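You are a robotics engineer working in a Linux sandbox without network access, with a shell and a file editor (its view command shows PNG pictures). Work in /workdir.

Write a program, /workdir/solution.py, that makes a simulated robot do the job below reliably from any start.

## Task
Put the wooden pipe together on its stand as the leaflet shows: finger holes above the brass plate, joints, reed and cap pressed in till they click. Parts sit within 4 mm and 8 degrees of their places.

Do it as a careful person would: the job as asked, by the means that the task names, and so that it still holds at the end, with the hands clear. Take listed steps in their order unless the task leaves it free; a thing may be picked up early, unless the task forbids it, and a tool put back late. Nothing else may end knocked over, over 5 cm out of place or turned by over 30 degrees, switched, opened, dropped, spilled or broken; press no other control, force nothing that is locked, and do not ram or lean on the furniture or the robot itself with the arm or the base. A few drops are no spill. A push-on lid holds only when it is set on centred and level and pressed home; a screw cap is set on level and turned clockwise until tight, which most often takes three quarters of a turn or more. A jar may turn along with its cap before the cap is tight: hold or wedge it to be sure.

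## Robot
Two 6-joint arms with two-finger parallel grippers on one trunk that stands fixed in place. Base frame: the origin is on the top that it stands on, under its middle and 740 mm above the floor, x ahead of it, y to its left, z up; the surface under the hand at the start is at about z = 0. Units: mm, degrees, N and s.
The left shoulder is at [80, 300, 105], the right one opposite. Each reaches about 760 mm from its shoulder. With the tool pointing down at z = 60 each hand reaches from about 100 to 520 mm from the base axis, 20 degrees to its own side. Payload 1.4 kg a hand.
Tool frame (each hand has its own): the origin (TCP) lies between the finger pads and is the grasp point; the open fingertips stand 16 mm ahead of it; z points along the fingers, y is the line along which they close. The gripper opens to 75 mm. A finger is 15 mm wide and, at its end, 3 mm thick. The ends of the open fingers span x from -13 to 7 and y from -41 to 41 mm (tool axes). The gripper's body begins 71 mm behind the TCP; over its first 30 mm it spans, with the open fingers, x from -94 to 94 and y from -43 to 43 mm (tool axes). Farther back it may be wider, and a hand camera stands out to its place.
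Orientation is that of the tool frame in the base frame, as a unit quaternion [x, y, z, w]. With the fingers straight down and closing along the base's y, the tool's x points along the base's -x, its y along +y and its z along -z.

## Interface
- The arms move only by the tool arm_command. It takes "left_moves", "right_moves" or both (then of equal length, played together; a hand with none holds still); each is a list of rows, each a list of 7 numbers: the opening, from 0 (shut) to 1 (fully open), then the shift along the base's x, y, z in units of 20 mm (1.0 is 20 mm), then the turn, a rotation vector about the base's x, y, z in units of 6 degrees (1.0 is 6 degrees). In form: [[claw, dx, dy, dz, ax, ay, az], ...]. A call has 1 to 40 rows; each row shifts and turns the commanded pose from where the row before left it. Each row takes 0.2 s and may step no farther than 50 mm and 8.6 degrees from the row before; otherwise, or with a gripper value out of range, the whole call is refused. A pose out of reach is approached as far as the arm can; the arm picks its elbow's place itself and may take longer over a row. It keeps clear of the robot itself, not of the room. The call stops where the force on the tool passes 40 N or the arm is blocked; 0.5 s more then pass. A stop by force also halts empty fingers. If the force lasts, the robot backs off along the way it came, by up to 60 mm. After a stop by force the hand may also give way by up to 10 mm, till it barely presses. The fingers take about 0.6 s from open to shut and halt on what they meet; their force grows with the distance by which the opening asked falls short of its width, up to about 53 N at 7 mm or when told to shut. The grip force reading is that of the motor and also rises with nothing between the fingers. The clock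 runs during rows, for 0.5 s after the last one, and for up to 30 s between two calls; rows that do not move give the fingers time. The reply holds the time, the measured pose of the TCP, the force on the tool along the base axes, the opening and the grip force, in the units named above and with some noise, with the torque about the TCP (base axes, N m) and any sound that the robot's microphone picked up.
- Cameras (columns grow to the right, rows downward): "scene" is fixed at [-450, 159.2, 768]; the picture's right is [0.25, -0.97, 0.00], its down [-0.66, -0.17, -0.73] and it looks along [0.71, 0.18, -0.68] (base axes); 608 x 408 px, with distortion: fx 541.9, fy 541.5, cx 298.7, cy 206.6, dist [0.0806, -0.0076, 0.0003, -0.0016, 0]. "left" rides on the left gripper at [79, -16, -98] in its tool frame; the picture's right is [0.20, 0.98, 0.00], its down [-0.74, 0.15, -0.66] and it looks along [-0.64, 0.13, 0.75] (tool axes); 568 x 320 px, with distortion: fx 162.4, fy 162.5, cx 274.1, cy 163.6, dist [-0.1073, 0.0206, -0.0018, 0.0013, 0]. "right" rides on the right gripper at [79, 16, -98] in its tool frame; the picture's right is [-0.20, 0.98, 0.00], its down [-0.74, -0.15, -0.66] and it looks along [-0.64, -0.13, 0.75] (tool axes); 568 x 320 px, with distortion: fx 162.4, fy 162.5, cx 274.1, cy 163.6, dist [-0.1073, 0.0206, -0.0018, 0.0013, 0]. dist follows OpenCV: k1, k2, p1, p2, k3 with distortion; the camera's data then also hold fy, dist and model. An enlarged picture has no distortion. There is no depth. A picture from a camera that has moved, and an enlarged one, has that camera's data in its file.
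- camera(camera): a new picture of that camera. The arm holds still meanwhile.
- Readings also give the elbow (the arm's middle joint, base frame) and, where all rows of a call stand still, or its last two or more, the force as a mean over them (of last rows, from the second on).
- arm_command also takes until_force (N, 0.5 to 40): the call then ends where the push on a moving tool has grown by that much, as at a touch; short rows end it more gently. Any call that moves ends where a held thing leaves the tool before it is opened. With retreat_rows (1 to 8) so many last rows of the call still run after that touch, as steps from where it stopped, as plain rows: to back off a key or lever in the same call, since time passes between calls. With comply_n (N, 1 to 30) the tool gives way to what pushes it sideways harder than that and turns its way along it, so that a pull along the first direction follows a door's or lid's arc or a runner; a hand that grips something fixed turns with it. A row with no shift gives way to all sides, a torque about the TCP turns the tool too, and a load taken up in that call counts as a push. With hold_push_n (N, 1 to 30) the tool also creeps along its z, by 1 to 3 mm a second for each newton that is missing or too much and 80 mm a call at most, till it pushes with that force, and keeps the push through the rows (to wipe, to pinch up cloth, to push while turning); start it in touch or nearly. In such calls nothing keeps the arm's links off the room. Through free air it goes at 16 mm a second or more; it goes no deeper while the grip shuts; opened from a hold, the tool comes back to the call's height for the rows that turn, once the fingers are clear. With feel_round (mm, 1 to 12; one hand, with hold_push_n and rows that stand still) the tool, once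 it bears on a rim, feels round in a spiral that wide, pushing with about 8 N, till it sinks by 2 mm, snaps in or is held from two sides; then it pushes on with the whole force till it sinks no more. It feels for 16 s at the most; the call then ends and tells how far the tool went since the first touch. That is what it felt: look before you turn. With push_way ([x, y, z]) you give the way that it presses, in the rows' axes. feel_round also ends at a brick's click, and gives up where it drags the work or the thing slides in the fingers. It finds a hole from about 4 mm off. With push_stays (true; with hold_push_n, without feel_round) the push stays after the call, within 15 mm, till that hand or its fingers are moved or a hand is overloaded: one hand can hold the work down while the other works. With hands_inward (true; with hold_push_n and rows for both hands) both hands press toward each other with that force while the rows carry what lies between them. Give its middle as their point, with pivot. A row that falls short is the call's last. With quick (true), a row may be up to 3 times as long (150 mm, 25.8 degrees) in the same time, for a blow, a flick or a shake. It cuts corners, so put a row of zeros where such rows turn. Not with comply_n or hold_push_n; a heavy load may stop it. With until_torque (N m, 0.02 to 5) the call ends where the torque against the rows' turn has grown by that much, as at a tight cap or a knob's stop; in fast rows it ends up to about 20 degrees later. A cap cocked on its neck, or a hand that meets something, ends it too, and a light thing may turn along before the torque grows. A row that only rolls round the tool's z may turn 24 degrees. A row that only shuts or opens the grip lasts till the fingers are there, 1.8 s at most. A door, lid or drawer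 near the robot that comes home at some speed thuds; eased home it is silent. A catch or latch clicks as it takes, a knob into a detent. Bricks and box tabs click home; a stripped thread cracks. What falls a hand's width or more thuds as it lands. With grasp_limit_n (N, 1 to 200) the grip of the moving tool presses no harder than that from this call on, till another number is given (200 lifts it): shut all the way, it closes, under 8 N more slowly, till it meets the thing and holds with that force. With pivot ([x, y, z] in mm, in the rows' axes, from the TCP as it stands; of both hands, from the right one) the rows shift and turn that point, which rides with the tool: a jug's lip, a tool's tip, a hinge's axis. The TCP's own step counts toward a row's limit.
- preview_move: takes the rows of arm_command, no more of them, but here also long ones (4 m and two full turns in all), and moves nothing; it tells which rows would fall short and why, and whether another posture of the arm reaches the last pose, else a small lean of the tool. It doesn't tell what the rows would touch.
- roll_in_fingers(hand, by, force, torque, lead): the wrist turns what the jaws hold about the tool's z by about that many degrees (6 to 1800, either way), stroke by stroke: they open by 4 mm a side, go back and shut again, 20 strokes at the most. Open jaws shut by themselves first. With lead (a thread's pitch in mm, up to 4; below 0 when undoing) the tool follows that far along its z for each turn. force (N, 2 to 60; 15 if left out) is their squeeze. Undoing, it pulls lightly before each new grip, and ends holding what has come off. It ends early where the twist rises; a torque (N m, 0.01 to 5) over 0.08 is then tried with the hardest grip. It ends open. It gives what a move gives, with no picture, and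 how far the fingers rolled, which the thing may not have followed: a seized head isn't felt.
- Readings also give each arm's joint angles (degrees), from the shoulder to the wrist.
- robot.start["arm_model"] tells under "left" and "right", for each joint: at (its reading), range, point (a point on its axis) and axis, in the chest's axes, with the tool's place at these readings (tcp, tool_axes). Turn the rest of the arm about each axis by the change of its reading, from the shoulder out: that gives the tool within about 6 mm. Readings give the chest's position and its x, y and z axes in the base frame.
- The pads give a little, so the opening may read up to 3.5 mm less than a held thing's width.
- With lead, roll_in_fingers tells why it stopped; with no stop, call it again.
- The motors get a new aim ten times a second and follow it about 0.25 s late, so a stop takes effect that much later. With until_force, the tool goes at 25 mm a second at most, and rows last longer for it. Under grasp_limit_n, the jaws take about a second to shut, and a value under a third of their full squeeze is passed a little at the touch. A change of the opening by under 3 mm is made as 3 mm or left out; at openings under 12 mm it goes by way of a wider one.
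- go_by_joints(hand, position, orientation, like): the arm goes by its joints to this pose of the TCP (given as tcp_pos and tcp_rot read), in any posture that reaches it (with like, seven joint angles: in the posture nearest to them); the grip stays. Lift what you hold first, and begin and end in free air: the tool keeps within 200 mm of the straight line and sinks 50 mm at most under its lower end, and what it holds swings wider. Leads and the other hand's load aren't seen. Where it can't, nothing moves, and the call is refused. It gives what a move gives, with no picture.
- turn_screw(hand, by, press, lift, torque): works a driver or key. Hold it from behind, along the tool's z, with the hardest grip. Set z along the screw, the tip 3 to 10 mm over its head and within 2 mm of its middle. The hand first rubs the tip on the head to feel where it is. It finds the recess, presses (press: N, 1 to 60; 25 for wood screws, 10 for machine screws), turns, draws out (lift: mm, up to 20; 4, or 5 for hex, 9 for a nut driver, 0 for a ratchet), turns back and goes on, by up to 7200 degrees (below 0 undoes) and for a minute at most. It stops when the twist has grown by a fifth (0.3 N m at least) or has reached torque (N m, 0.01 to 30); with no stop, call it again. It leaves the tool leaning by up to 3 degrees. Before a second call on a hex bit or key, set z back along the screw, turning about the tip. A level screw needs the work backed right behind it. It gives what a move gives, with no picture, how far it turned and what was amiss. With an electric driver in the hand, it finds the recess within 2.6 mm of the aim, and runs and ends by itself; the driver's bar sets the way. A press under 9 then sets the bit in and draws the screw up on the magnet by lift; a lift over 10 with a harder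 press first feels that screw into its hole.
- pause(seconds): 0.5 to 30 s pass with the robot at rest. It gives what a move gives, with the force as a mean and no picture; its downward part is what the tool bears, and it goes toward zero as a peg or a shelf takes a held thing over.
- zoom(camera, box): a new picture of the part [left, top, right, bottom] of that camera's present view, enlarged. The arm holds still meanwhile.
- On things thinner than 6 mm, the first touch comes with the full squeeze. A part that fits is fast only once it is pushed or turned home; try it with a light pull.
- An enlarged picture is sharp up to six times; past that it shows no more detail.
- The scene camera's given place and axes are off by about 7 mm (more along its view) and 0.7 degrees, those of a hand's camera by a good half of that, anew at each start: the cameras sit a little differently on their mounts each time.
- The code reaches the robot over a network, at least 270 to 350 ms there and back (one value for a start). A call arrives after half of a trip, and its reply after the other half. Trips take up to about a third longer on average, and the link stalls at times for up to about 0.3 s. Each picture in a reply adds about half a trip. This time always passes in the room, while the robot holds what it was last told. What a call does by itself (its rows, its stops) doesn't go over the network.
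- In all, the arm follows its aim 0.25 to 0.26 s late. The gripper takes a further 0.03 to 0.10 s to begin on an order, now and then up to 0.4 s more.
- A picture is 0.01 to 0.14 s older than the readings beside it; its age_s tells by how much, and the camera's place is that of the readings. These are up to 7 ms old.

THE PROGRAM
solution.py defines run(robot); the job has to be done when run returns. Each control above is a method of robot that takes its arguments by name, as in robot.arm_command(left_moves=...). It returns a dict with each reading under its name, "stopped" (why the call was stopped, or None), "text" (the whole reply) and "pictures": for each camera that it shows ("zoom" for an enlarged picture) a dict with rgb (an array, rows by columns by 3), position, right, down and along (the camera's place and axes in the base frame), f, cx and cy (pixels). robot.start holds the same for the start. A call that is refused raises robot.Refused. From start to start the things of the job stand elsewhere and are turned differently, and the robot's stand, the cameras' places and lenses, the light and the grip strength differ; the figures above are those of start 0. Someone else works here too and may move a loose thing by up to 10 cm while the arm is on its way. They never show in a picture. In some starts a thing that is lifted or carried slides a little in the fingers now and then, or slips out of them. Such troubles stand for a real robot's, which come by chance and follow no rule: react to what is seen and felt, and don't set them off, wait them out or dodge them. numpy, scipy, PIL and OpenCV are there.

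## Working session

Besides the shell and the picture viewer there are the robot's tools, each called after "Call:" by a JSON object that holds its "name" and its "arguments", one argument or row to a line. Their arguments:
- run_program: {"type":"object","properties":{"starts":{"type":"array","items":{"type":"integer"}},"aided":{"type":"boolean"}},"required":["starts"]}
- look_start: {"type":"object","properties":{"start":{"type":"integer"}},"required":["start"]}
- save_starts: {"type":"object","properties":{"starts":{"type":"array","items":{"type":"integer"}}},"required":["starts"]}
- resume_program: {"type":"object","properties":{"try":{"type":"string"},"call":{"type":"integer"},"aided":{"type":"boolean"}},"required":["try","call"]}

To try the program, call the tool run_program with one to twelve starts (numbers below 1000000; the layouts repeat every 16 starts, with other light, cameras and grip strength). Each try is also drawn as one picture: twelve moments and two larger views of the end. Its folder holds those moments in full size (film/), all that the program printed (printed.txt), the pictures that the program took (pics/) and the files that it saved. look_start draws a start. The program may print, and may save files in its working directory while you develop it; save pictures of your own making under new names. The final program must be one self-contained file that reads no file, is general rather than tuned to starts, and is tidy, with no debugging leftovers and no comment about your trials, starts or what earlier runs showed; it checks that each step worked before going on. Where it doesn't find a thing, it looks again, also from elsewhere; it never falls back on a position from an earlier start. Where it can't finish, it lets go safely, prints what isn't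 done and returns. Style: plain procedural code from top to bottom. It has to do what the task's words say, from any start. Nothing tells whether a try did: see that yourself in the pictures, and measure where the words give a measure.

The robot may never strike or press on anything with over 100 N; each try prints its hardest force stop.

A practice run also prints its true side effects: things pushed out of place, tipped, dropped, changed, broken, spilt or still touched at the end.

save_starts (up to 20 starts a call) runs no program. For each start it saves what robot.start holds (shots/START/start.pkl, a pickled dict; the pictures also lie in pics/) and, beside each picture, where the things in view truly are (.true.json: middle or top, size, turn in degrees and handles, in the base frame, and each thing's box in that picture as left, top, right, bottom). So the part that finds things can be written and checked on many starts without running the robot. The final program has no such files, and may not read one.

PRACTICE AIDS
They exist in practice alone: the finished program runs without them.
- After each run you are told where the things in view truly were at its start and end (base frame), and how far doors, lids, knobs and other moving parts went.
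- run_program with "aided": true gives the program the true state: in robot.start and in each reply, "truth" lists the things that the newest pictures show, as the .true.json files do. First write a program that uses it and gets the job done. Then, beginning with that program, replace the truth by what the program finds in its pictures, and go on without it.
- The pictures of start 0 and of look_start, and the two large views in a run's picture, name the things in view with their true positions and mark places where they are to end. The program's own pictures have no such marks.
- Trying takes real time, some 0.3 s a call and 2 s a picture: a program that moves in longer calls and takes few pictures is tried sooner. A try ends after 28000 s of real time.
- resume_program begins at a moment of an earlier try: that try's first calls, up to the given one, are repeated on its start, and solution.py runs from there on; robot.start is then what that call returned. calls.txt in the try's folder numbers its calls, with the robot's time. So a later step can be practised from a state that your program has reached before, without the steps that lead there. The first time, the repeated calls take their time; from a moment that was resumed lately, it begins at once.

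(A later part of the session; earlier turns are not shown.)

```bash
cd /workdir && ls src && wc -l src/*.py && cat src/a_head.py src/b_shapes.py src/c_arm.py
```

```text
a_head.py
b_shapes.py
c_arm.py
d_outline.py
e_picture.py
f_estimate.py
g_find.py
h_paths.py
i_moves.py
j_look.py
k_close.py
l_grasp.py
m_fit.py
z_run.py
  102 src/a_head.py
  153 src/b_shapes.py
  127 src/c_arm.py
   88 src/d_outline.py
  147 src/e_picture.py
   77 src/f_estimate.py
  101 src/g_find.py
  103 src/h_paths.py
  113 src/i_moves.py
  168 src/j_look.py
  139 src/k_close.py
  142 src/l_grasp.py
  284 src/m_fit.py
   57 src/z_run.py
 1801 total
"""Put the wooden pipe together on its stand.

The things are found by their colours and outlines. Every outline that is seen
also refines a model of how the arm and the cameras differ from their readings,
and all moves are planned in that corrected frame (z = 0 is the table).
Units: mm, degrees, N. Poses are 4 x 4 matrices; most helpers take stacks of them.
"""
from types import SimpleNamespace

import cv2
import numpy as np
from scipy.sparse.csgraph import dijkstra
from scipy.spatial import ConvexHull
from scipy.spatial.transform import Rotation

X, Y, Z = 0, 1, 2
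UP = np.array([0.0, 0.0, 1.0])


# ---------------------------------------------------------------- geometry

def unit(v):
    return v / np.maximum(np.linalg.norm(v, axis=-1, keepdims=True), 1e-9)


def flip(matrix):
    return np.swapaxes(matrix, -1, -2)


def wrap(angle, period=360):
    return (angle + period / 2) % period - period / 2


def bearing(v):
    return np.degrees(np.arctan2(v[..., 1], v[..., 0]))


def pose(rotation, place):
    place = np.asarray(place, float)
    out = np.zeros(np.broadcast_shapes(rotation.shape[:-2], place.shape[:-1]) + (4, 4))
    out[..., :3, :3], out[..., :3, 3], out[..., 3, 3] = rotation, place, 1
    return out


def shift(x, y, z):
    return pose(np.eye(3), np.stack(np.broadcast_arrays(x, y, z), -1))


def turn(axis, angle):
    c, s = np.cos(np.radians(angle)), np.sin(np.radians(angle))
    i, j = (axis + 1) % 3, (axis + 2) % 3
    out = np.zeros(np.shape(angle) + (4, 4)) + np.eye(4)
    out[..., i, i], out[..., i, j], out[..., j, i], out[..., j, j] = c, -s, s, c
    return out


def inverse(T):
    back = flip(T[..., :3, :3])
    return pose(back, -(back @ T[..., :3, 3:])[..., 0])


def carry(T, points):
    """Points of the frame T in its parent frame."""
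    return np.asarray(points, float) @ flip(T[..., :3, :3]) + T[..., None, :3, 3]


def moved(T, twist):
    """T shifted by twist[:3] and turned about its own origin by twist[3:]."""
    twist = np.asarray(twist, float)
    spin = Rotation.from_rotvec(twist[..., 3:], degrees=True).as_matrix()
    return pose(spin @ T[..., :3, :3], T[..., :3, 3] + twist[..., :3])


def gap(T, start):
    """The twist that moves start to T."""
    spin = Rotation.from_matrix(T[..., :3, :3] @ flip(start[..., :3, :3])).as_rotvec(degrees=True)
    return np.concatenate([T[..., :3, 3] - start[..., :3, 3], spin], -1)


def lever(offset):
    """Maps a twist about a point to the same twist about that point plus offset."""
    out = np.zeros(offset.shape[:-1] + (6, 6)) + np.eye(6)
    out[..., :3, 3:] = np.radians(flip(np.cross(np.eye(3), offset[..., None, :])))
    return out


def axes_of(T):
    """Maps a twist in the axes of T to its parent's axes."""
    out = np.zeros(T.shape[:-2] + (6, 6))
    out[..., :3, :3] = out[..., 3:, 3:] = T[..., :3, :3]
    return out


def grid(*values):
    return [a.ravel() for a in np.meshgrid(*values, indexing="ij")]


def ring(radius, height, count=12):
    angle = np.arange(count) * 2 * np.pi / count
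    return np.c_[radius * np.cos(angle), radius * np.sin(angle), np.full(count, height)]


# ---------------------------------------------------------------- the things

def lathe(*profile):
    """A turned solid, from its (radius, height) profile, walked anticlockwise."""
    profile = np.array(profile, float)
    walls = ConvexHull(np.r_[profile, profile * [-1, 1]]).equations
    return {"profile": profile, "walls": walls[walls[:, 0] > -1e-6]}


def block(corners):
    """A convex solid. A ridge holds its two ends and the planes that meet in it."""
    hull = ConvexHull(np.array(corners, float))
    planes = hull.equations
    ridges = [np.r_[hull.points[np.delete(face, k)].ravel(), planes[i], planes[j]]
              for i, face in enumerate(hull.simplices) for k, j in enumerate(hull.neighbors[i])
              if j > i and planes[i, :3] @ planes[j, :3] < 0.9999]
    return {"planes": np.unique(planes.round(6), axis=0), "ridges": np.array(ridges)}


def mirrored(*corners):
    return [(i * x, j * y, z) for x, y, z in corners for i in (1, -1) for j in (1, -1)]


def slab(x, y, height, bevel):
    levels = [(bevel, bevel, 0), (0, bevel, bevel), (bevel, 0, bevel)]
    levels += [(u, v, height - h) for u, v, h in levels]
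    return block(mirrored(*[(x - u, y - v, h) for u, v, h in levels]))


def mark(*corners):
    """The border of a patch on a top face."""
    return {"border": np.array(corners + corners[:1], float)}


def stem(low, high, count=5):
    return np.linspace([0, 0, low], [0, 0, high], count)


def patch(xs, ys, z):
    return np.column_stack(grid(xs, ys, [z]))


def lying(middle, height, tilt=90):
    return shift(0, 0, height) @ turn(Y, tilt) @ shift(0, 0, -middle)


def frame_of(x, y, z):
    return np.array([(x * i, y * j, z) for i in (-1, -0.5, 0, 0.5, 1) for j in (-1, -0.5, 0, 0.5, 1)
                     if max(abs(i), abs(j)) == 1])


def shape(solids, paint, halo, rests):
    """paint: points that show a colour from any side; halo: points just outside;
    rests: the ways it can stand or lie over the origin."""
    corners = np.concatenate([
        np.concatenate([ring(r, h, 6) for r, h in solid["profile"] if r > 0]) if "profile" in solid
        else np.linspace(solid["ridges"][:, :3], solid["ridges"][:, 3:6], 5).reshape(-1, 3)
        for solid in solids if "border" not in solid])
    middle = (corners.min(0) + corners.max(0)) / 2
    return SimpleNamespace(solids=solids, paint=paint, halo=halo, rests=rests, corners=corners, middle=middle,
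                           size=np.linalg.norm(corners - middle, axis=1).max(), height=corners[:, 2].max(),
                           turned=all("profile" in solid for solid in solids))


def sleeve(radius, *heights):
    return np.concatenate([ring(radius, h, 6) for h in heights])


def on_board(us, vs, out=0):
    """Points of the leaflet's sloping board, across it and up it."""
    return carry(shift(0, -94.5, 0) @ turn(X, 60), patch(us, vs, out))


# Mean and spread of brightness, redness and yellowness, against the table's.
COLOURS = {
    "table": ((-0.1, 0, 0), (0.3, 0.04, 0.045)), "white": ((0.28, -0.14, -0.18), (0.25, 0.05, 0.06)),
    "stone": ((0, -0.16, -0.25), (0.25, 0.05, 0.06)), "brass": ((-0.4, 0.09, 0.62), (0.55, 0.13, 0.27)),
    "cherry": ((-0.05, 0.12, 0.15), (0.25, 0.05, 0.06)), "boxwood": ((-0.05, 0.02, 0.29), (0.45, 0.08, 0.13)),
    "steel": ((-0.2, -0.11, -0.13), (0.55, 0.06, 0.08)), "red": ((-0.6, 0.8, 0.1), (0.5, 0.3, 0.2)),
    "green": ((-1.1, -0.45, 0.22), (0.5, 0.25, 0.15)), "cane": ((0.15, -0.05, 0.05), (0.3, 0.05, 0.07)),
    "black": ((-1.2, -0.1, -0.17), (0.45, 0.07, 0.1))}
STANDING = np.eye(4)
SHAPES = {
    "leaflet": shape(
        [block(np.r_[on_board([-211, 211], [0, 299]), on_board([-211, 211], [3, 299], -1.5)])],
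        [("white", on_board([-195, -120, -40, 40, 120, 195], [12, 130, 255]))],
        np.r_[patch([-180, -90, 0, 90, 180], [-116], 0), on_board([-232, 232], [15, 50])], [STANDING]),
    "stand": shape(
        [slab(60, 60, 22, 1.9), lathe((0, 22), (8.2, 22), (8.2, 67), (6.2, 69), (0, 69)),
         mark((-35, -57, 22.5), (35, -57, 22.5), (35, -44, 22.5), (-35, -44, 22.5))],
        [("stone", np.r_[patch([-48, 48], [-48, 0, 48], 22), patch([-24, 24], [-24, 24, 48], 22)]),
         ("brass", patch([-22, 0, 22], [-50.5], 22))],
        frame_of(76, 76, 11), [STANDING]),
    "rack": shape(
        [slab(85, 28, 24, 1)],
        [("cherry", patch([-78, -32, 32, 78], [-18, 0, 18], 24))],
        np.r_[frame_of(100, 45, 12), patch([-98, 98], [-12, 12], 24)], [STANDING]),
    "bell": shape(
        [lathe((0, 0), (35.1, 0), (35.1, 2.3), (29.1, 8.9), (22.8, 15.4), (17.4, 26.1), (16.5, 36.3), (16.5, 45.7),
               (16.7, 52), (13.2, 52), (13.2, 64), (10.3, 64), (10.3, 40), (0, 40))],
        [("boxwood", np.r_[ring(22, 8, 6), stem(15, 40, 3)])], np.r_[ring(45, 4), ring(27, 45, 6)],
        [STANDING, lying(32, 23.1, 109.5)]),
    "wide ferrule": shape(
        [lathe((14.15, 0), (17, 0), (17, 11.8), (14.15, 11.8))],
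        [("steel", np.r_[ring(15.5, 11, 8), ring(15.5, 5, 8)])], ring(25, 6), [STANDING]),
    "thick joint": shape(
        [lathe((0, 0), (6.25, 0), (8.7, 2.9), (8.7, 17.4), (16, 17.4), (16, 20.8), (14.4, 26.4), (12.95, 86.5),
               (13.55, 95), (10.55, 95), (10.55, 107), (8.2, 107), (8.2, 80), (0, 80))],
        [("boxwood", stem(30, 98, 7)), ("red", stem(7, 9, 1))], sleeve(22, 20, 55, 90),
        [lying(53.5, 15, 91), STANDING]),
    "narrow ferrule": shape(
        [lathe((11.6, 0), (14.5, 0), (14.5, 11.8), (11.6, 11.8))],
        [("brass", np.r_[ring(13, 11, 8), ring(13, 5, 8)])], ring(22, 6), [STANDING]),
    "slim joint": shape(
        [lathe((0, 0), (4.5, 0), (6.7, 2.9), (6.7, 17.4), (13.5, 17.4), (13.5, 20.8), (12.2, 25.8), (11, 86.3),
               (11.7, 95), (8, 95), (8, 107), (4, 107), (4, 90), (0, 90))],
        [("boxwood", stem(30, 98, 7))], sleeve(20, 40, 65, 90), [shift(0, 0, 7), lying(53.5, 12.7, 91)]),
    "reed": shape(
        [lathe((0, 0), (2.6, 0), (2.6, 13), (4.75, 13), (4.75, 22.2), (3.2, 26), (0, 26)),
         block(mirrored((3.8, 0, 26), (0, 2.8, 26), (5.6, 0, 33.8), (0, 1.6, 33.8), (5.9, 0, 43), (0, 0.6, 43)))],
        [("green", stem(17, 21, 2)), ("cane", stem(34, 38, 1))], sleeve(13, 20, 36),
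        [shift(0, 0, 11), lying(21.5, 4.8) @ turn(Z, 90)]),
    "cap": shape(
        [lathe((0, 45), (8.4, 45), (8.4, 1.1), (9.3, 0), (12.05, 0), (11.9, 47.5), (8.55, 53), (0, 53))],
        [("black", stem(8, 45))], np.r_[sleeve(20, 10, 43), stem(-14, 67, 2)], [lying(26.5, 12), STANDING]),
}
RACKED = ("slim joint", "reed")
# Turns after which a thing has nearly the same outline.
TWINS = {"stand": turn(Z, np.arange(0, 360, 90)), "reed": turn(Z, np.arange(0, 180, 30)),
         "cap": np.array([STANDING, shift(0, 0, 53) @ turn(X, 180)])}
# Radius and height of each finger hole. They face a joint's -y, as the plate does the stand's.
HOLES = {"thick joint": [(14.1, 40), (13.6, 60), (13.1, 79)], "slim joint": [(12, 34), (11.7, 50), (11.4, 66), (11.1, 81)]}


def step(on, seat, entry, clicks):
    """A part goes on another: it meets it at the height entry and is home at seat."""
    return SimpleNamespace(on=on, seat=seat, entry=entry, clicks=clicks)


def hold(width, heights, pinch=(-2, 5), squeeze=60):
    """The fingers take a thing at one of the heights, where it has that width, with their point pinch (x, z)."""
    return SimpleNamespace(width=width, heights=heights, pinch=pinch, squeeze=squeeze)


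STEPS = {
    "bell": step("stand", 24, 69, False), "wide ferrule": step("bell", 52, 64, False),
    "thick joint": step("bell", 46.6, 64, True), "narrow ferrule": step("thick joint", 95, 107, False),
    "slim joint": step("thick joint", 89.6, 107, True), "reed": step("slim joint", 94, 107, True),
    "cap": step("slim joint", 95, 137, True)}
HOLDS = {
    "stand": hold(16.4, [54]), "bell": hold(33, [42]), "wide ferrule": hold(34, [8], (1, 11.5), 30),
    "thick joint": hold(27, [42, 56, 70, 82]), "narrow ferrule": hold(29, [8], (1, 11.5), 30),
    "slim joint": hold(23, [42, 58, 74]), "reed": hold(9.5, [21], (1, 12.5), 30), "cap": hold(24, [24, 34])}
# ---------------------------------------------------------------- the arm

# Joints: yaw, shoulder, elbow, wrist pitch, wrist swing, roll.
LINKS = [((0, 0, 0), Z), ((20, 0, 0), Y), ((0, 0, 264), Y), ((-60, 0, 245), Y), ((-0.7, 0, 73.7), X), ((0, 0, 0), Z)]
HAND = (44.5, 0, 166.6)
LOW = np.array([-148, -88, 2, -88, -88, -118])
HIGH = np.array([148, 118, 175, 88, 88, 118])
STIFFNESS = np.array([300, 300, 370, 11, 11, 11])  # N m per radian
FLEX = 0.45  # mm per N that the links bend, unseen by the readings

# What is calibrated, with what to expect of it: joint offsets (6), shoulder gain and
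# sag of three joints (4), then twists of the arm's base, the hand camera and the scene camera.
ERRORS, ERROR_SPREAD = np.array([
    (0, 0.7), (0.3, 0.6), (-0.9, 0.9), (0, 3), (0, 2), (0, 2.6), (0.45, 0.25), (0.18, 0.1), (0.17, 0.12), (0.58, 0.15),
    (0, 10), (0, 4), (-2.5, 3.5), (-0.2, 0.35), (-0.75, 0.4), (0, 0.05),
    *[(0, 3.5)] * 3, *[(0, 0.35)] * 3, *[(0, 7)] * 3, *[(0, 0.6)] * 3]).T
BENDS, BASE, MOUNT, SCENE = slice(0, 10), slice(10, 16), slice(16, 22), slice(22, 28)


def frames(joints, base):
    """The frames of the six links and of the tool."""
    out = [base]
    for j, (offset, axis) in enumerate(LINKS):
        out.append(out[-1] @ shift(*offset) @ turn(axis, joints[..., j]))
    return np.stack(out[1:] + [out[-1] @ shift(*HAND)], -3)


def solve_joints(tool, base):
    """Joint angles that give a tool pose; nan where it is too far away."""
    wrist = inverse(base) @ tool @ inverse(shift(*HAND))
    yaw = bearing(wrist[..., :3, 3])
    wrist = shift(-20, 0, 0) @ turn(Z, -yaw) @ wrist
    pitch = np.degrees(np.arctan2(wrist[..., 0, 2], wrist[..., 2, 2])) % 360
    swing = -np.degrees(np.arcsin(np.clip(wrist[..., 1, 2], -1, 1)))
    roll = bearing((turn(X, -swing) @ turn(Y, -pitch) @ wrist)[..., 0])
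    reach = wrist[..., :3, 3] - turn(Y, pitch)[..., :3, :3] @ LINKS[4][0]
    upper, fore = LINKS[2][0][2], np.hypot(60, 245)
    cosine = ((reach ** 2).sum(-1) - upper ** 2 - fore ** 2) / (2 * upper * fore)
    bend = np.arccos(np.where(np.abs(cosine) < 1, cosine, np.nan))
    shoulder = np.degrees(np.arctan2(reach[..., 0], reach[..., 2])
                          - np.arctan2(fore * np.sin(bend), upper + fore * np.cos(bend)))
    elbow = np.degrees(bend + np.arctan2(60, 245))
    return np.stack([yaw, shoulder, elbow, pitch - shoulder - elbow, swing, roll], -1)


def leeway(joints):
    """Degrees to the nearest joint limit."""
    return np.nan_to_num(np.minimum(joints - LOW, HIGH - joints).min(-1), nan=-99)


def wrist_radius(joints):
    """The wrist's distance from the arm's upright axis. Near that axis the readings are poor."""
    return np.linalg.norm(frames(joints, np.eye(4))[..., 4, :2, 3], axis=-1)


def joint_twists(chain, point):
    """How a degree of each joint moves the hand about a point (one column for each joint)."""
    axes = np.stack([chain[..., j, :3, axis] for j, (_, axis) in enumerate(LINKS)], -2)
    arms = point[..., None, :] - chain[..., :6, :3, 3]
    return flip(np.concatenate([np.radians(np.cross(axes, arms)), axes], -1))


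def bend_terms(joints):
    """Maps the calibration's first ten values to the error of each joint."""
    chain = frames(joints, np.eye(4))
    elbow, wrist, swing = (chain[..., j, :3, 3] for j in (2, 3, 4))
    weights = [(1.0, (elbow + wrist) / 2), (0.45, (wrist + swing) / 2), (0.9, swing + 50 * chain[..., 5, :3, 2])]
    terms = np.zeros(joints.shape + (10,)) + np.eye(6, 10)
    terms[..., 1, 6] = np.radians(joints[..., 1] + 10)
    for k, j in enumerate((2, 3, 4)):
        moment = sum(np.cross(at - chain[..., j, :3, 3], -mass * UP) for mass, at in weights[k:])
        terms[..., j, 7 + k] = (moment * chain[..., j, :3, LINKS[j][1]]).sum(-1) / 100
    return terms


def true_frames(w, joints):
    return frames(joints + bend_terms(joints) @ w.errors[BENDS], moved(w.base, w.errors[BASE]))


def true_tool(w, joints):
    return true_frames(w, joints)[..., -1, :, :]


def joints_for(w, tool):
    """The joint readings at which the tool truly has this pose."""
    true = joints = solve_joints(tool, moved(w.base, w.errors[BASE]))
    for _ in range(2):
        joints = true - bend_terms(joints) @ w.errors[BENDS]
    return joints


def aim(azimuth, tilt):
    """The tool leaning from straight down toward an azimuth, with the fingers closing level."""
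    return turn(Z, azimuth) @ turn(Y, 180 - tilt)


def beads(start, end, count):
    return np.linspace(start, end, count)


# The robot as balls (x, y, z, radius): one finger when shut, the gripper, and the links.
FINGER = np.concatenate([beads((7 - r, r, z, r), (x + r, r, z, r), count) for x, z, r, count in (
    (-9, 13.5, 2.5, 3), (-12, 8, 3, 3), (-17, 1, 4, 3), (-23, -8, 5.5, 3), (-33, -19, 7.5, 3),
    (-46, -32, 10.5, 3), (-66, -45, 14, 3), (-96, -62, 18, 4))])
GRIPPER = np.r_[
    np.c_[patch([-80, -46, -12], [-24, 24], -90), np.full(6, 22)],
    beads((-44.5, 0, -110, 34), (-44.5, 0, -170, 38), 3), beads((0, 0, -120, 8), (60, 0, -108, 8), 5)]
FOREARM = np.r_[beads((0, 0, 0, 48), (-60, 0, 60, 40), 2), beads((-60, 0, 105, 32), (-60, 0, 245, 38), 4)]
UPPER_ARM = beads((0, 0, 0, 45), (0, 0, 220, 38), 6)
WRIST = np.array([(0, 0, 35, 38), (0, 0, 74, 42), (-35, 0, 74, 40)])


def placed(T, balls):
    centres = carry(T, balls[:, :3])
    return np.concatenate([centres, np.broadcast_to(balls[:, 3:], centres.shape[:-1] + (1,))], -1)


def finger_balls(opening):
    finger = FINGER + [0, opening / 2, 0, 0]
    return np.r_[finger, finger * [1, -1, 1, 1]]


def body_balls(w, chain):
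    """Gripper, camera, wrist, forearm and upper arm."""
    gripper = np.r_[GRIPPER, [[*w.mount[:3, 3] + [6, 0, -7], 21]]]
    parts = ((6, gripper), (3, WRIST), (2, FOREARM), (1, UPPER_ARM))
    return np.concatenate([placed(chain[..., j, :, :], balls) for j, balls in parts], -2)
```

```bash
cd /workdir && cat src/d_outline.py src/e_picture.py src/f_estimate.py
```

```text
# ---------------------------------------------------------------- outlines

def behind_lathe(profile, points, eye):
    ray = eye - points
    length = np.linalg.norm(ray, axis=1, keepdims=True)
    ray = ray / length
    (r, h), (dr, dh) = profile.T, (np.roll(profile, -1, 0) - profile).T
    dh = np.where(np.abs(dh) < 1e-3, 1e-3, dh)
    start, rate = (points[:, 2:] - h) / dh, ray[:, 2:] / dh
    radius, growth = r + dr * start, dr * rate
    a = (ray[:, :2] ** 2).sum(1, keepdims=True) - growth ** 2
    b = (ray[:, :2] * points[:, :2]).sum(1, keepdims=True) - radius * growth
    square = b * b - a * ((points[:, :2] ** 2).sum(1, keepdims=True) - radius ** 2)
    t = (np.multiply.outer([1, -1], np.sqrt(np.abs(square))) - b) / np.where(np.abs(a) < 1e-12, 1e-12, a)
    return ((square > 0) & (t > 1.5) & (t < length) & (np.abs(start + rate * t - 0.5) <= 0.5)).any((0, 2))


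def behind_block(planes, points, eye):
    rate = unit(eye - points) @ planes[:, :3].T
    t = -(points @ planes[:, :3].T + planes[:, 3]) / np.where(np.abs(rate) < 1e-9, 1e-9, rate)
    enter, leave = np.where(rate < 0, t, -1e9).max(1), np.where(rate >= 0, t, 1e9).min(1)
    return (leave > np.maximum(enter, 0) + 0.7) & (enter < np.linalg.norm(eye - points, axis=1))


def behind_solids(solids, points, eye):
    hidden = np.zeros(len(points), bool)
    for solid in solids:
        if "profile" in solid:
            hidden |= behind_lathe(solid["profile"], points, eye)
        elif "planes" in solid:
            hidden |= behind_block(solid["planes"], points, eye)
    return hidden


def behind_balls(balls, points, eye):
    """For each point and ball, whether the ball hides the point."""
    offset, ray = balls[:, :3] - eye, points - eye
    along = np.clip(ray @ offset.T / (ray ** 2).sum(1, keepdims=True), 0, 1)
    return ((along[..., None] * ray[:, None] - offset) ** 2).sum(2) < balls[:, 3] ** 2


def dotted(starts, ends, step):
    """Points along straight lines, with their directions."""
    counts = np.maximum(1, (np.linalg.norm(ends - starts, axis=1) / step).astype(int))
    line = np.repeat(np.arange(len(counts)), counts)
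    share = (np.arange(counts.sum()) - (np.cumsum(counts) - counts)[line] + 0.5) / counts[line]
    return starts[line] + (ends - starts)[line] * share[:, None], unit(ends - starts)[line]


def lathe_edges(profile, eye, step):
    following = np.roll(profile, -1, 0)
    normals = unit(following - profile)[:, ::-1] * [1, -1]
    distance, facing = np.hypot(*eye[:2]) + 1e-6, np.arctan2(eye[1], eye[0])
    edges = []
    for (r, h), (r2, h2), normal, before in zip(profile, following, normals, np.roll(normals, 1, 0)):
        cosine = (r - normal[1] / normal[0] * (eye[2] - h)) / distance if normal[0] > 0.05 else 1
        if abs(cosine) < 1:
            angle = facing + np.arccos(cosine) * np.array([1, -1])
            out = np.c_[np.cos(angle), np.sin(angle), [0, 0]]
            edges.append(dotted(out * r + UP * h, out * r2 + UP * h2, step))
        if r > 0:
            rim = ring(r, h, max(8, int(2 * np.pi * r / step)))
            view = np.c_[rim[:, :2] @ eye[:2] / r - r, eye[2] - rim[:, 2]]
            first, second = view @ before > 0, view @ normal > 0
            convex = before[0] * normal[1] > before[1] * normal[0]
            keep = (first & second & (before @ normal < 0.75)) | ((first ^ second) & convex)
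            edges.append((rim[keep], np.cross(UP, rim[keep]) / r))
    return edges


def outline(name, eye, step):
    """Points on the edges of a thing that show from eye (in its frame), and the edges' directions."""
    edges = []
    for solid in SHAPES[name].solids:
        if "profile" in solid:
            edges += lathe_edges(solid["profile"], eye, step)
        elif "border" in solid:
            if unit(eye - solid["border"][0])[2] > 0.2:
                edges.append(dotted(solid["border"][:-1], solid["border"][1:], step))
        else:
            ridges = solid["ridges"]
            first, second = ridges[:, 6:10] @ [*eye, 1] > 0, ridges[:, 10:] @ [*eye, 1] > 0
            sharp = (ridges[:, 6:9] * ridges[:, 10:13]).sum(1) < 0.5
            ridges = ridges[(first ^ second) | (first & second & sharp)]
            edges.append(dotted(ridges[:, :3], ridges[:, 3:6], step))
    points, directions = (np.concatenate(part) for part in zip(*edges))
    shown = ~behind_solids(SHAPES[name].solids, points, eye)
    return points[shown], directions[shown]
# ---------------------------------------------------------------- pictures

TONES = np.array([[1 / 3, 1 / 3, 1 / 3], [1.2, -1.2, 0], [0.6, 0.6, -1.2]], np.float32)


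def read_picture(w, raw, by_hand):
    """An undistorted picture with its edge maps and the posture it was taken in."""
    axes = np.array([raw["right"], raw["down"], raw["along"]]).T
    given = pose(Rotation.from_matrix(axes).as_matrix(), raw["position"])
    joints = solve_joints(given @ inverse(w.mount), w.base) if by_hand else w.joints
    tones = cv2.GaussianBlur(raw["rgb"].astype(np.float32) @ TONES.T, (0, 0), 0.8)
    dx, dy = cv2.Sobel(tones, -1, 1, 0) / 8, cv2.Sobel(tones, -1, 0, 1) / 8
    grain = np.dstack([(dx * dx - dy * dy).sum(2), (2 * dx * dy).sum(2)])
    grain /= np.linalg.norm(grain, axis=2, keepdims=True) + 40
    return SimpleNamespace(rgb=raw["rgb"], tones=tones, grain=cv2.GaussianBlur(grain, (0, 0), 1.2), focal=raw["f"],
                           centre=np.array([raw["cx"], raw["cy"]]), by_hand=by_hand, joints=joints,
                           opening=w.opening, colours=None)


def camera_of(w, joints, by_hand=True):
    by_hand = np.asarray(by_hand)[..., None, None]
    return np.where(by_hand, true_tool(w, joints) @ moved(w.mount, w.errors[MOUNT]), moved(w.scene, w.errors[SCENE]))


def pixels(pic, points):
    """Where points of the camera's frame show."""
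    return points[..., :2] / np.maximum(points[..., 2:], 1e-3) * pic.focal + pic.centre


def within(pic, uv, border=3):
    return ((uv > border) & (uv < np.array(pic.rgb.shape[1::-1]) - 1 - border)).all(-1)


def sample(image, uv):
    flat = np.clip(uv, -1e4, 1e4).reshape(-1, 2).astype(np.float32)
    rows = np.resize(flat, (len(flat) // 1024 + 1, 1024, 2))
    values = cv2.remap(image, rows, None, cv2.INTER_LINEAR).reshape(rows.shape[0] * 1024, -1)
    return values[:len(flat)].reshape(uv.shape[:-1] + image.shape[2:])


def in_sight(w, name, points, eye, joints, opening):
    """Which points of a thing are hidden neither by the robot nor by other things."""
    balls = robot_balls(w, joints, opening)
    hidden = behind_balls(balls[np.linalg.norm(balls[:, :3] - eye, axis=1) > balls[:, 3] + 15], points, eye).any(1)
    for other in w.things:
        T, form = place_of(w, other), SHAPES[other]
        if other != name and behind_balls(np.c_[carry(T, [form.middle]), form.size], points, eye).any():
            hidden |= behind_solids(form.solids, carry(inverse(T), points), carry(inverse(T), [eye])[0])
    return ~hidden


def robot_balls(w, joints, opening):
    chain = true_frames(w, joints)
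    return np.r_[placed(chain[-1], finger_balls(opening)), body_balls(w, chain), w.idle] + [0, 0, 0, 1.5]


def shown_edges(w, pic, name, seen):
    """The outline of a thing whose pose in the camera's frame is seen, and the share of it that shows."""
    camera = camera_of(w, pic.joints, pic.by_hand)
    step = max(3 * np.linalg.norm(seen[:3, 3]) / pic.focal, SHAPES[name].size / 30)
    points, directions = outline(name, inverse(seen)[:3, 3], step)
    keep = within(pic, pixels(pic, carry(seen, points)))
    keep[keep] = in_sight(w, name, carry(camera @ seen, points[keep]), camera[:3, 3], pic.joints, pic.opening)
    return points[keep], directions[keep], keep.sum() / max(len(keep), 1)


def edges_in_picture(pic, seen, points, directions):
    """Pixels and normals of edge points."""
    uv = pixels(pic, carry(seen, points))
    return uv, unit(pixels(pic, carry(seen, points + 0.05 * directions)) - uv)[..., ::-1] * [1, -1]


def grain_match(pic, uv, normals):
    """How well the picture's edges run along an outline."""
    doubled = np.stack([normals[..., 0] ** 2 - normals[..., 1] ** 2, 2 * normals.prod(-1)], -1)
    return (sample(pic.grain, uv) * doubled).sum(-1).mean(-1)


def nearest_edges(pic, uv, normals, reach):
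    """The offset along each normal to the likeliest edge, and a weight for it."""
    steps = np.arange(-reach - 2, reach + 3)
    line = uv[:, None] + normals[:, None] * steps[:, None]
    aside = normals[:, None, ::-1] * [1.5, -1.5]
    tones = sample(pic.tones, np.array([line - aside, line, line + aside])).mean(0)
    slope = np.linalg.norm(tones[:, 2:] - tones[:, :-2], axis=2) / 2
    here, steps = slope[:, 1:-1], steps[2:-2]
    merit = (here >= slope[:, :-2]) * (here >= slope[:, 2:]) * here / (here + 12) * np.exp(-(steps / reach) ** 2)
    best, row = merit.argmax(1), np.arange(len(uv))
    a, b, c = (slope[row, best + k] for k in range(3))
    offsets = steps[best] + np.clip(0.5 * (a - c) / np.minimum(a - 2 * b + c, -1e-6), -0.5, 0.5)
    return offsets, (merit[row, best] > 0) * within(pic, uv) * b * b / (b * b + 16)


def slide(pic, seen, uv, normals, reach):
    """Swings a pose about the camera to where its outline matches best."""
    steps = np.arange(-(reach // 2), reach // 2 + 1) * 2.0
    shifts = np.column_stack(grid(steps, steps))
    every = len(uv) // 120 + 1
    merit = grain_match(pic, uv[::every] + shifts[:, None], normals[::every])
    best = shifts[np.argmax(merit * (1 - 0.15 * (shifts ** 2).sum(1) / reach ** 2))]
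    rays = unit(np.c_[(uv.mean(0) + [[0, 0], best] - pic.centre) / pic.focal, [1, 1]])
    return pose(Rotation.from_rotvec(np.cross(*rays)).as_matrix(), [0, 0, 0]) @ seen


def swim(pic, seen, spread, point):
    """By how many pixels a point of a thing may be off."""
    slopes = np.c_[np.eye(2), -point[:2] / point[2]] @ lever(point - seen[:3, 3])[:3] * pic.focal / point[2]
    return 3 * np.sqrt(np.linalg.eigvalsh(slopes @ spread @ slopes.T)[-1])


def fit_outline(w, pic, name, expected, spread, farthest=60):
    """Fits a thing's outline, from its expected pose in the camera's frame and that pose's covariance."""
    seen, form = expected, SHAPES[name]
    points, directions, share = shown_edges(w, pic, name, seen)
    if len(points) < 14:
        return None
    reach = int(min(swim(pic, seen, spread, carry(seen, points).mean(0)), farthest))
    if reach > 5:
        seen = slide(pic, seen, *edges_in_picture(pic, seen, points, directions), reach)
    prior = np.linalg.inv(spread)
    for k, reach in enumerate([8, 8, 6] * (reach > 10) + [5, 4, 3, 3, 2, 2, 2]):
        if k % 3 == 1:
            points, directions, share = shown_edges(w, pic, name, seen)
            if len(points) < 14:
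                return None
        uv, normals = edges_in_picture(pic, seen, points, directions)
        offsets, weights = nearest_edges(pic, uv, normals, reach)
        at = carry(seen, points)
        slopes = np.c_[normals, -(normals * at[:, :2]).sum(1) / at[:, 2]] * pic.focal / at[:, 2:]
        slopes = np.c_[slopes, np.radians(np.cross(at - seen[:3, 3], slopes))]
        step, pull = np.zeros(6), prior @ gap(expected, seen)
        for _ in range(3):
            trust = weights / (1 + ((offsets - slopes @ step) / (0.35 * reach)) ** 2) / reach
            information = slopes.T @ (slopes * trust[:, None])
            step = np.linalg.solve(information + prior, slopes.T @ (trust * offsets) + pull)
        before, seen = seen, moved(seen, step)
    middle, distance = at.mean(0), np.linalg.norm(at.mean(0))
    depth = unit(middle) * distance * (0.004 + 0.3 / np.linalg.norm(uv.std(0)))
    floor = np.diag([(0.1 + 0.001 * distance) ** 2] * 3 + [0.4 ** 2] * 3) * (50 if form.size > 200 else 1)
    floor[:3, :3] += np.outer(depth, depth)
    back = lever(before[:3, 3] - middle)
    information += 1e-4 * np.eye(6)
    return SimpleNamespace(
        seen=seen, about=before, offset=np.linalg.solve(information, slopes.T @ (trust * offsets)),
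        information=np.linalg.inv(np.linalg.inv(information) + back @ floor @ back.T), share=share, count=len(uv),
        score=np.mean(weights * (np.abs(offsets - slopes @ step) < 1)), grain=grain_match(pic, uv, normals),
        joints=pic.joints, by_hand=pic.by_hand)
# ---------------------------------------------------------------- where everything is

def new_spot(name, T, slack, held=False):
    """An estimate of a thing's pose, unsure by slack; a held thing's pose is in the tool's frame."""
    arm = lever(-T[:3, :3] @ SHAPES[name].middle)
    spin = np.r_[0, 0, 0, T[:3, 2]] * SHAPES[name].turned  # an outline tells nothing of this turn
    root = arm @ (np.eye(6) - np.outer(spin, spin)) @ np.diag(slack)
    spread = root @ root.T + 0.1 * np.outer(spin, spin)
    return SimpleNamespace(pose=T, guess=T, slack=slack, spread=spread, prior=np.linalg.inv(spread), held=held,
                           coupling=np.zeros((6, len(ERRORS))), views=0)


def note(w, name, T, slack, held=False):
    """Starts a fresh estimate of a thing's pose."""
    w.spots.append(new_spot(name, T, slack, held))
    w.things[name] = len(w.spots) - 1


def spot_of(w, name):
    return w.spots[w.things[name]]


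def place_of(w, name):
    spot = spot_of(w, name)
    return true_tool(w, w.joints) @ spot.pose if spot.held else spot.pose


def predict(w, joints, by_hand, poses, held):
    """Poses in the camera's frame, with their slopes by the calibration and by the poses themselves."""
    chain, camera = true_frames(w, joints), camera_of(w, joints, by_hand)
    by_hand, held = (np.asarray(flag, float)[..., None, None] for flag in (by_hand, held))
    tool = chain[..., -1, :, :]
    thing = np.where(held, tool @ poses, poses)
    at = thing[..., :3, 3]
    by_arm = np.concatenate([joint_twists(chain, at) @ bend_terms(joints), lever(at - w.base[:3, 3])], -1)
    by_camera = lever(at - camera[..., :3, 3])
    slopes = [by_arm * (held - by_hand), -by_hand * by_camera @ axes_of(tool), (by_hand - 1) * by_camera]
    to_camera = flip(axes_of(camera))
    return (inverse(camera) @ thing, to_camera @ np.concatenate(slopes, -1),
            to_camera @ np.where(held, axes_of(tool), np.eye(6)))


def expect(w, pic, spot):
    """A thing's pose in the camera's frame, and its covariance."""
    seen, by_errors, by_pose = predict(w, pic.joints, pic.by_hand, spot.pose, spot.held)
    by_errors = by_errors - by_pose @ spot.coupling
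    spread = by_errors @ w.spread @ by_errors.T + by_pose @ spot.spread @ by_pose.T
    return seen, spread + np.diag([0.5] * 3 + [0.4] * 3) ** 2


def adjust(w):
    """Robust least squares over all sightings, for the calibration and all poses."""
    if not w.sightings:
        return
    index, joints, by_hand, about, offset, information = (
        np.array([getattr(s, key) for s in w.sightings])
        for key in ("spot", "joints", "by_hand", "about", "offset", "information"))
    poses, guesses, priors, held = (
        np.array([getattr(s, key) for s in w.spots]) for key in ("pose", "guess", "prior", "held"))
    count = len(ERRORS)
    for tolerance in (1000, 60, 15, 15):
        seen, by_errors, by_pose = predict(w, joints, by_hand, poses[index], held[index])
        miss = (offset - gap(seen, about))[..., None]
        slopes = np.concatenate([by_errors, by_pose, miss], -1)
        sums = np.zeros((len(poses), count + 7, count + 7))
        np.add.at(sums, index, flip(slopes) @ (information / (1 + flip(miss) @ information @ miss / tolerance)) @ slopes)
        own = np.linalg.inv(sums[:, count:-1, count:-1] + priors)
        coupling = own @ sums[:, count:-1, :count]
        pull = sums[:, count:-1, -1:] + priors @ gap(guesses, poses)[..., None]
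        shared = (sums[:, :count, :count] - sums[:, :count, count:-1] @ coupling).sum(0)
        w.spread = np.linalg.inv(shared + np.diag(ERROR_SPREAD ** -2.0))
        step = w.spread @ ((sums[:, :count, -1:] - flip(coupling) @ pull).sum(0)[:, 0]
                           + (ERRORS - w.errors) / ERROR_SPREAD ** 2)
        w.errors = w.errors + step
        poses = moved(poses, (own @ pull)[..., 0] - coupling @ step)
    for spot, *values in zip(w.spots, poses, own, coupling):
        spot.pose, spot.spread, spot.coupling = values
```

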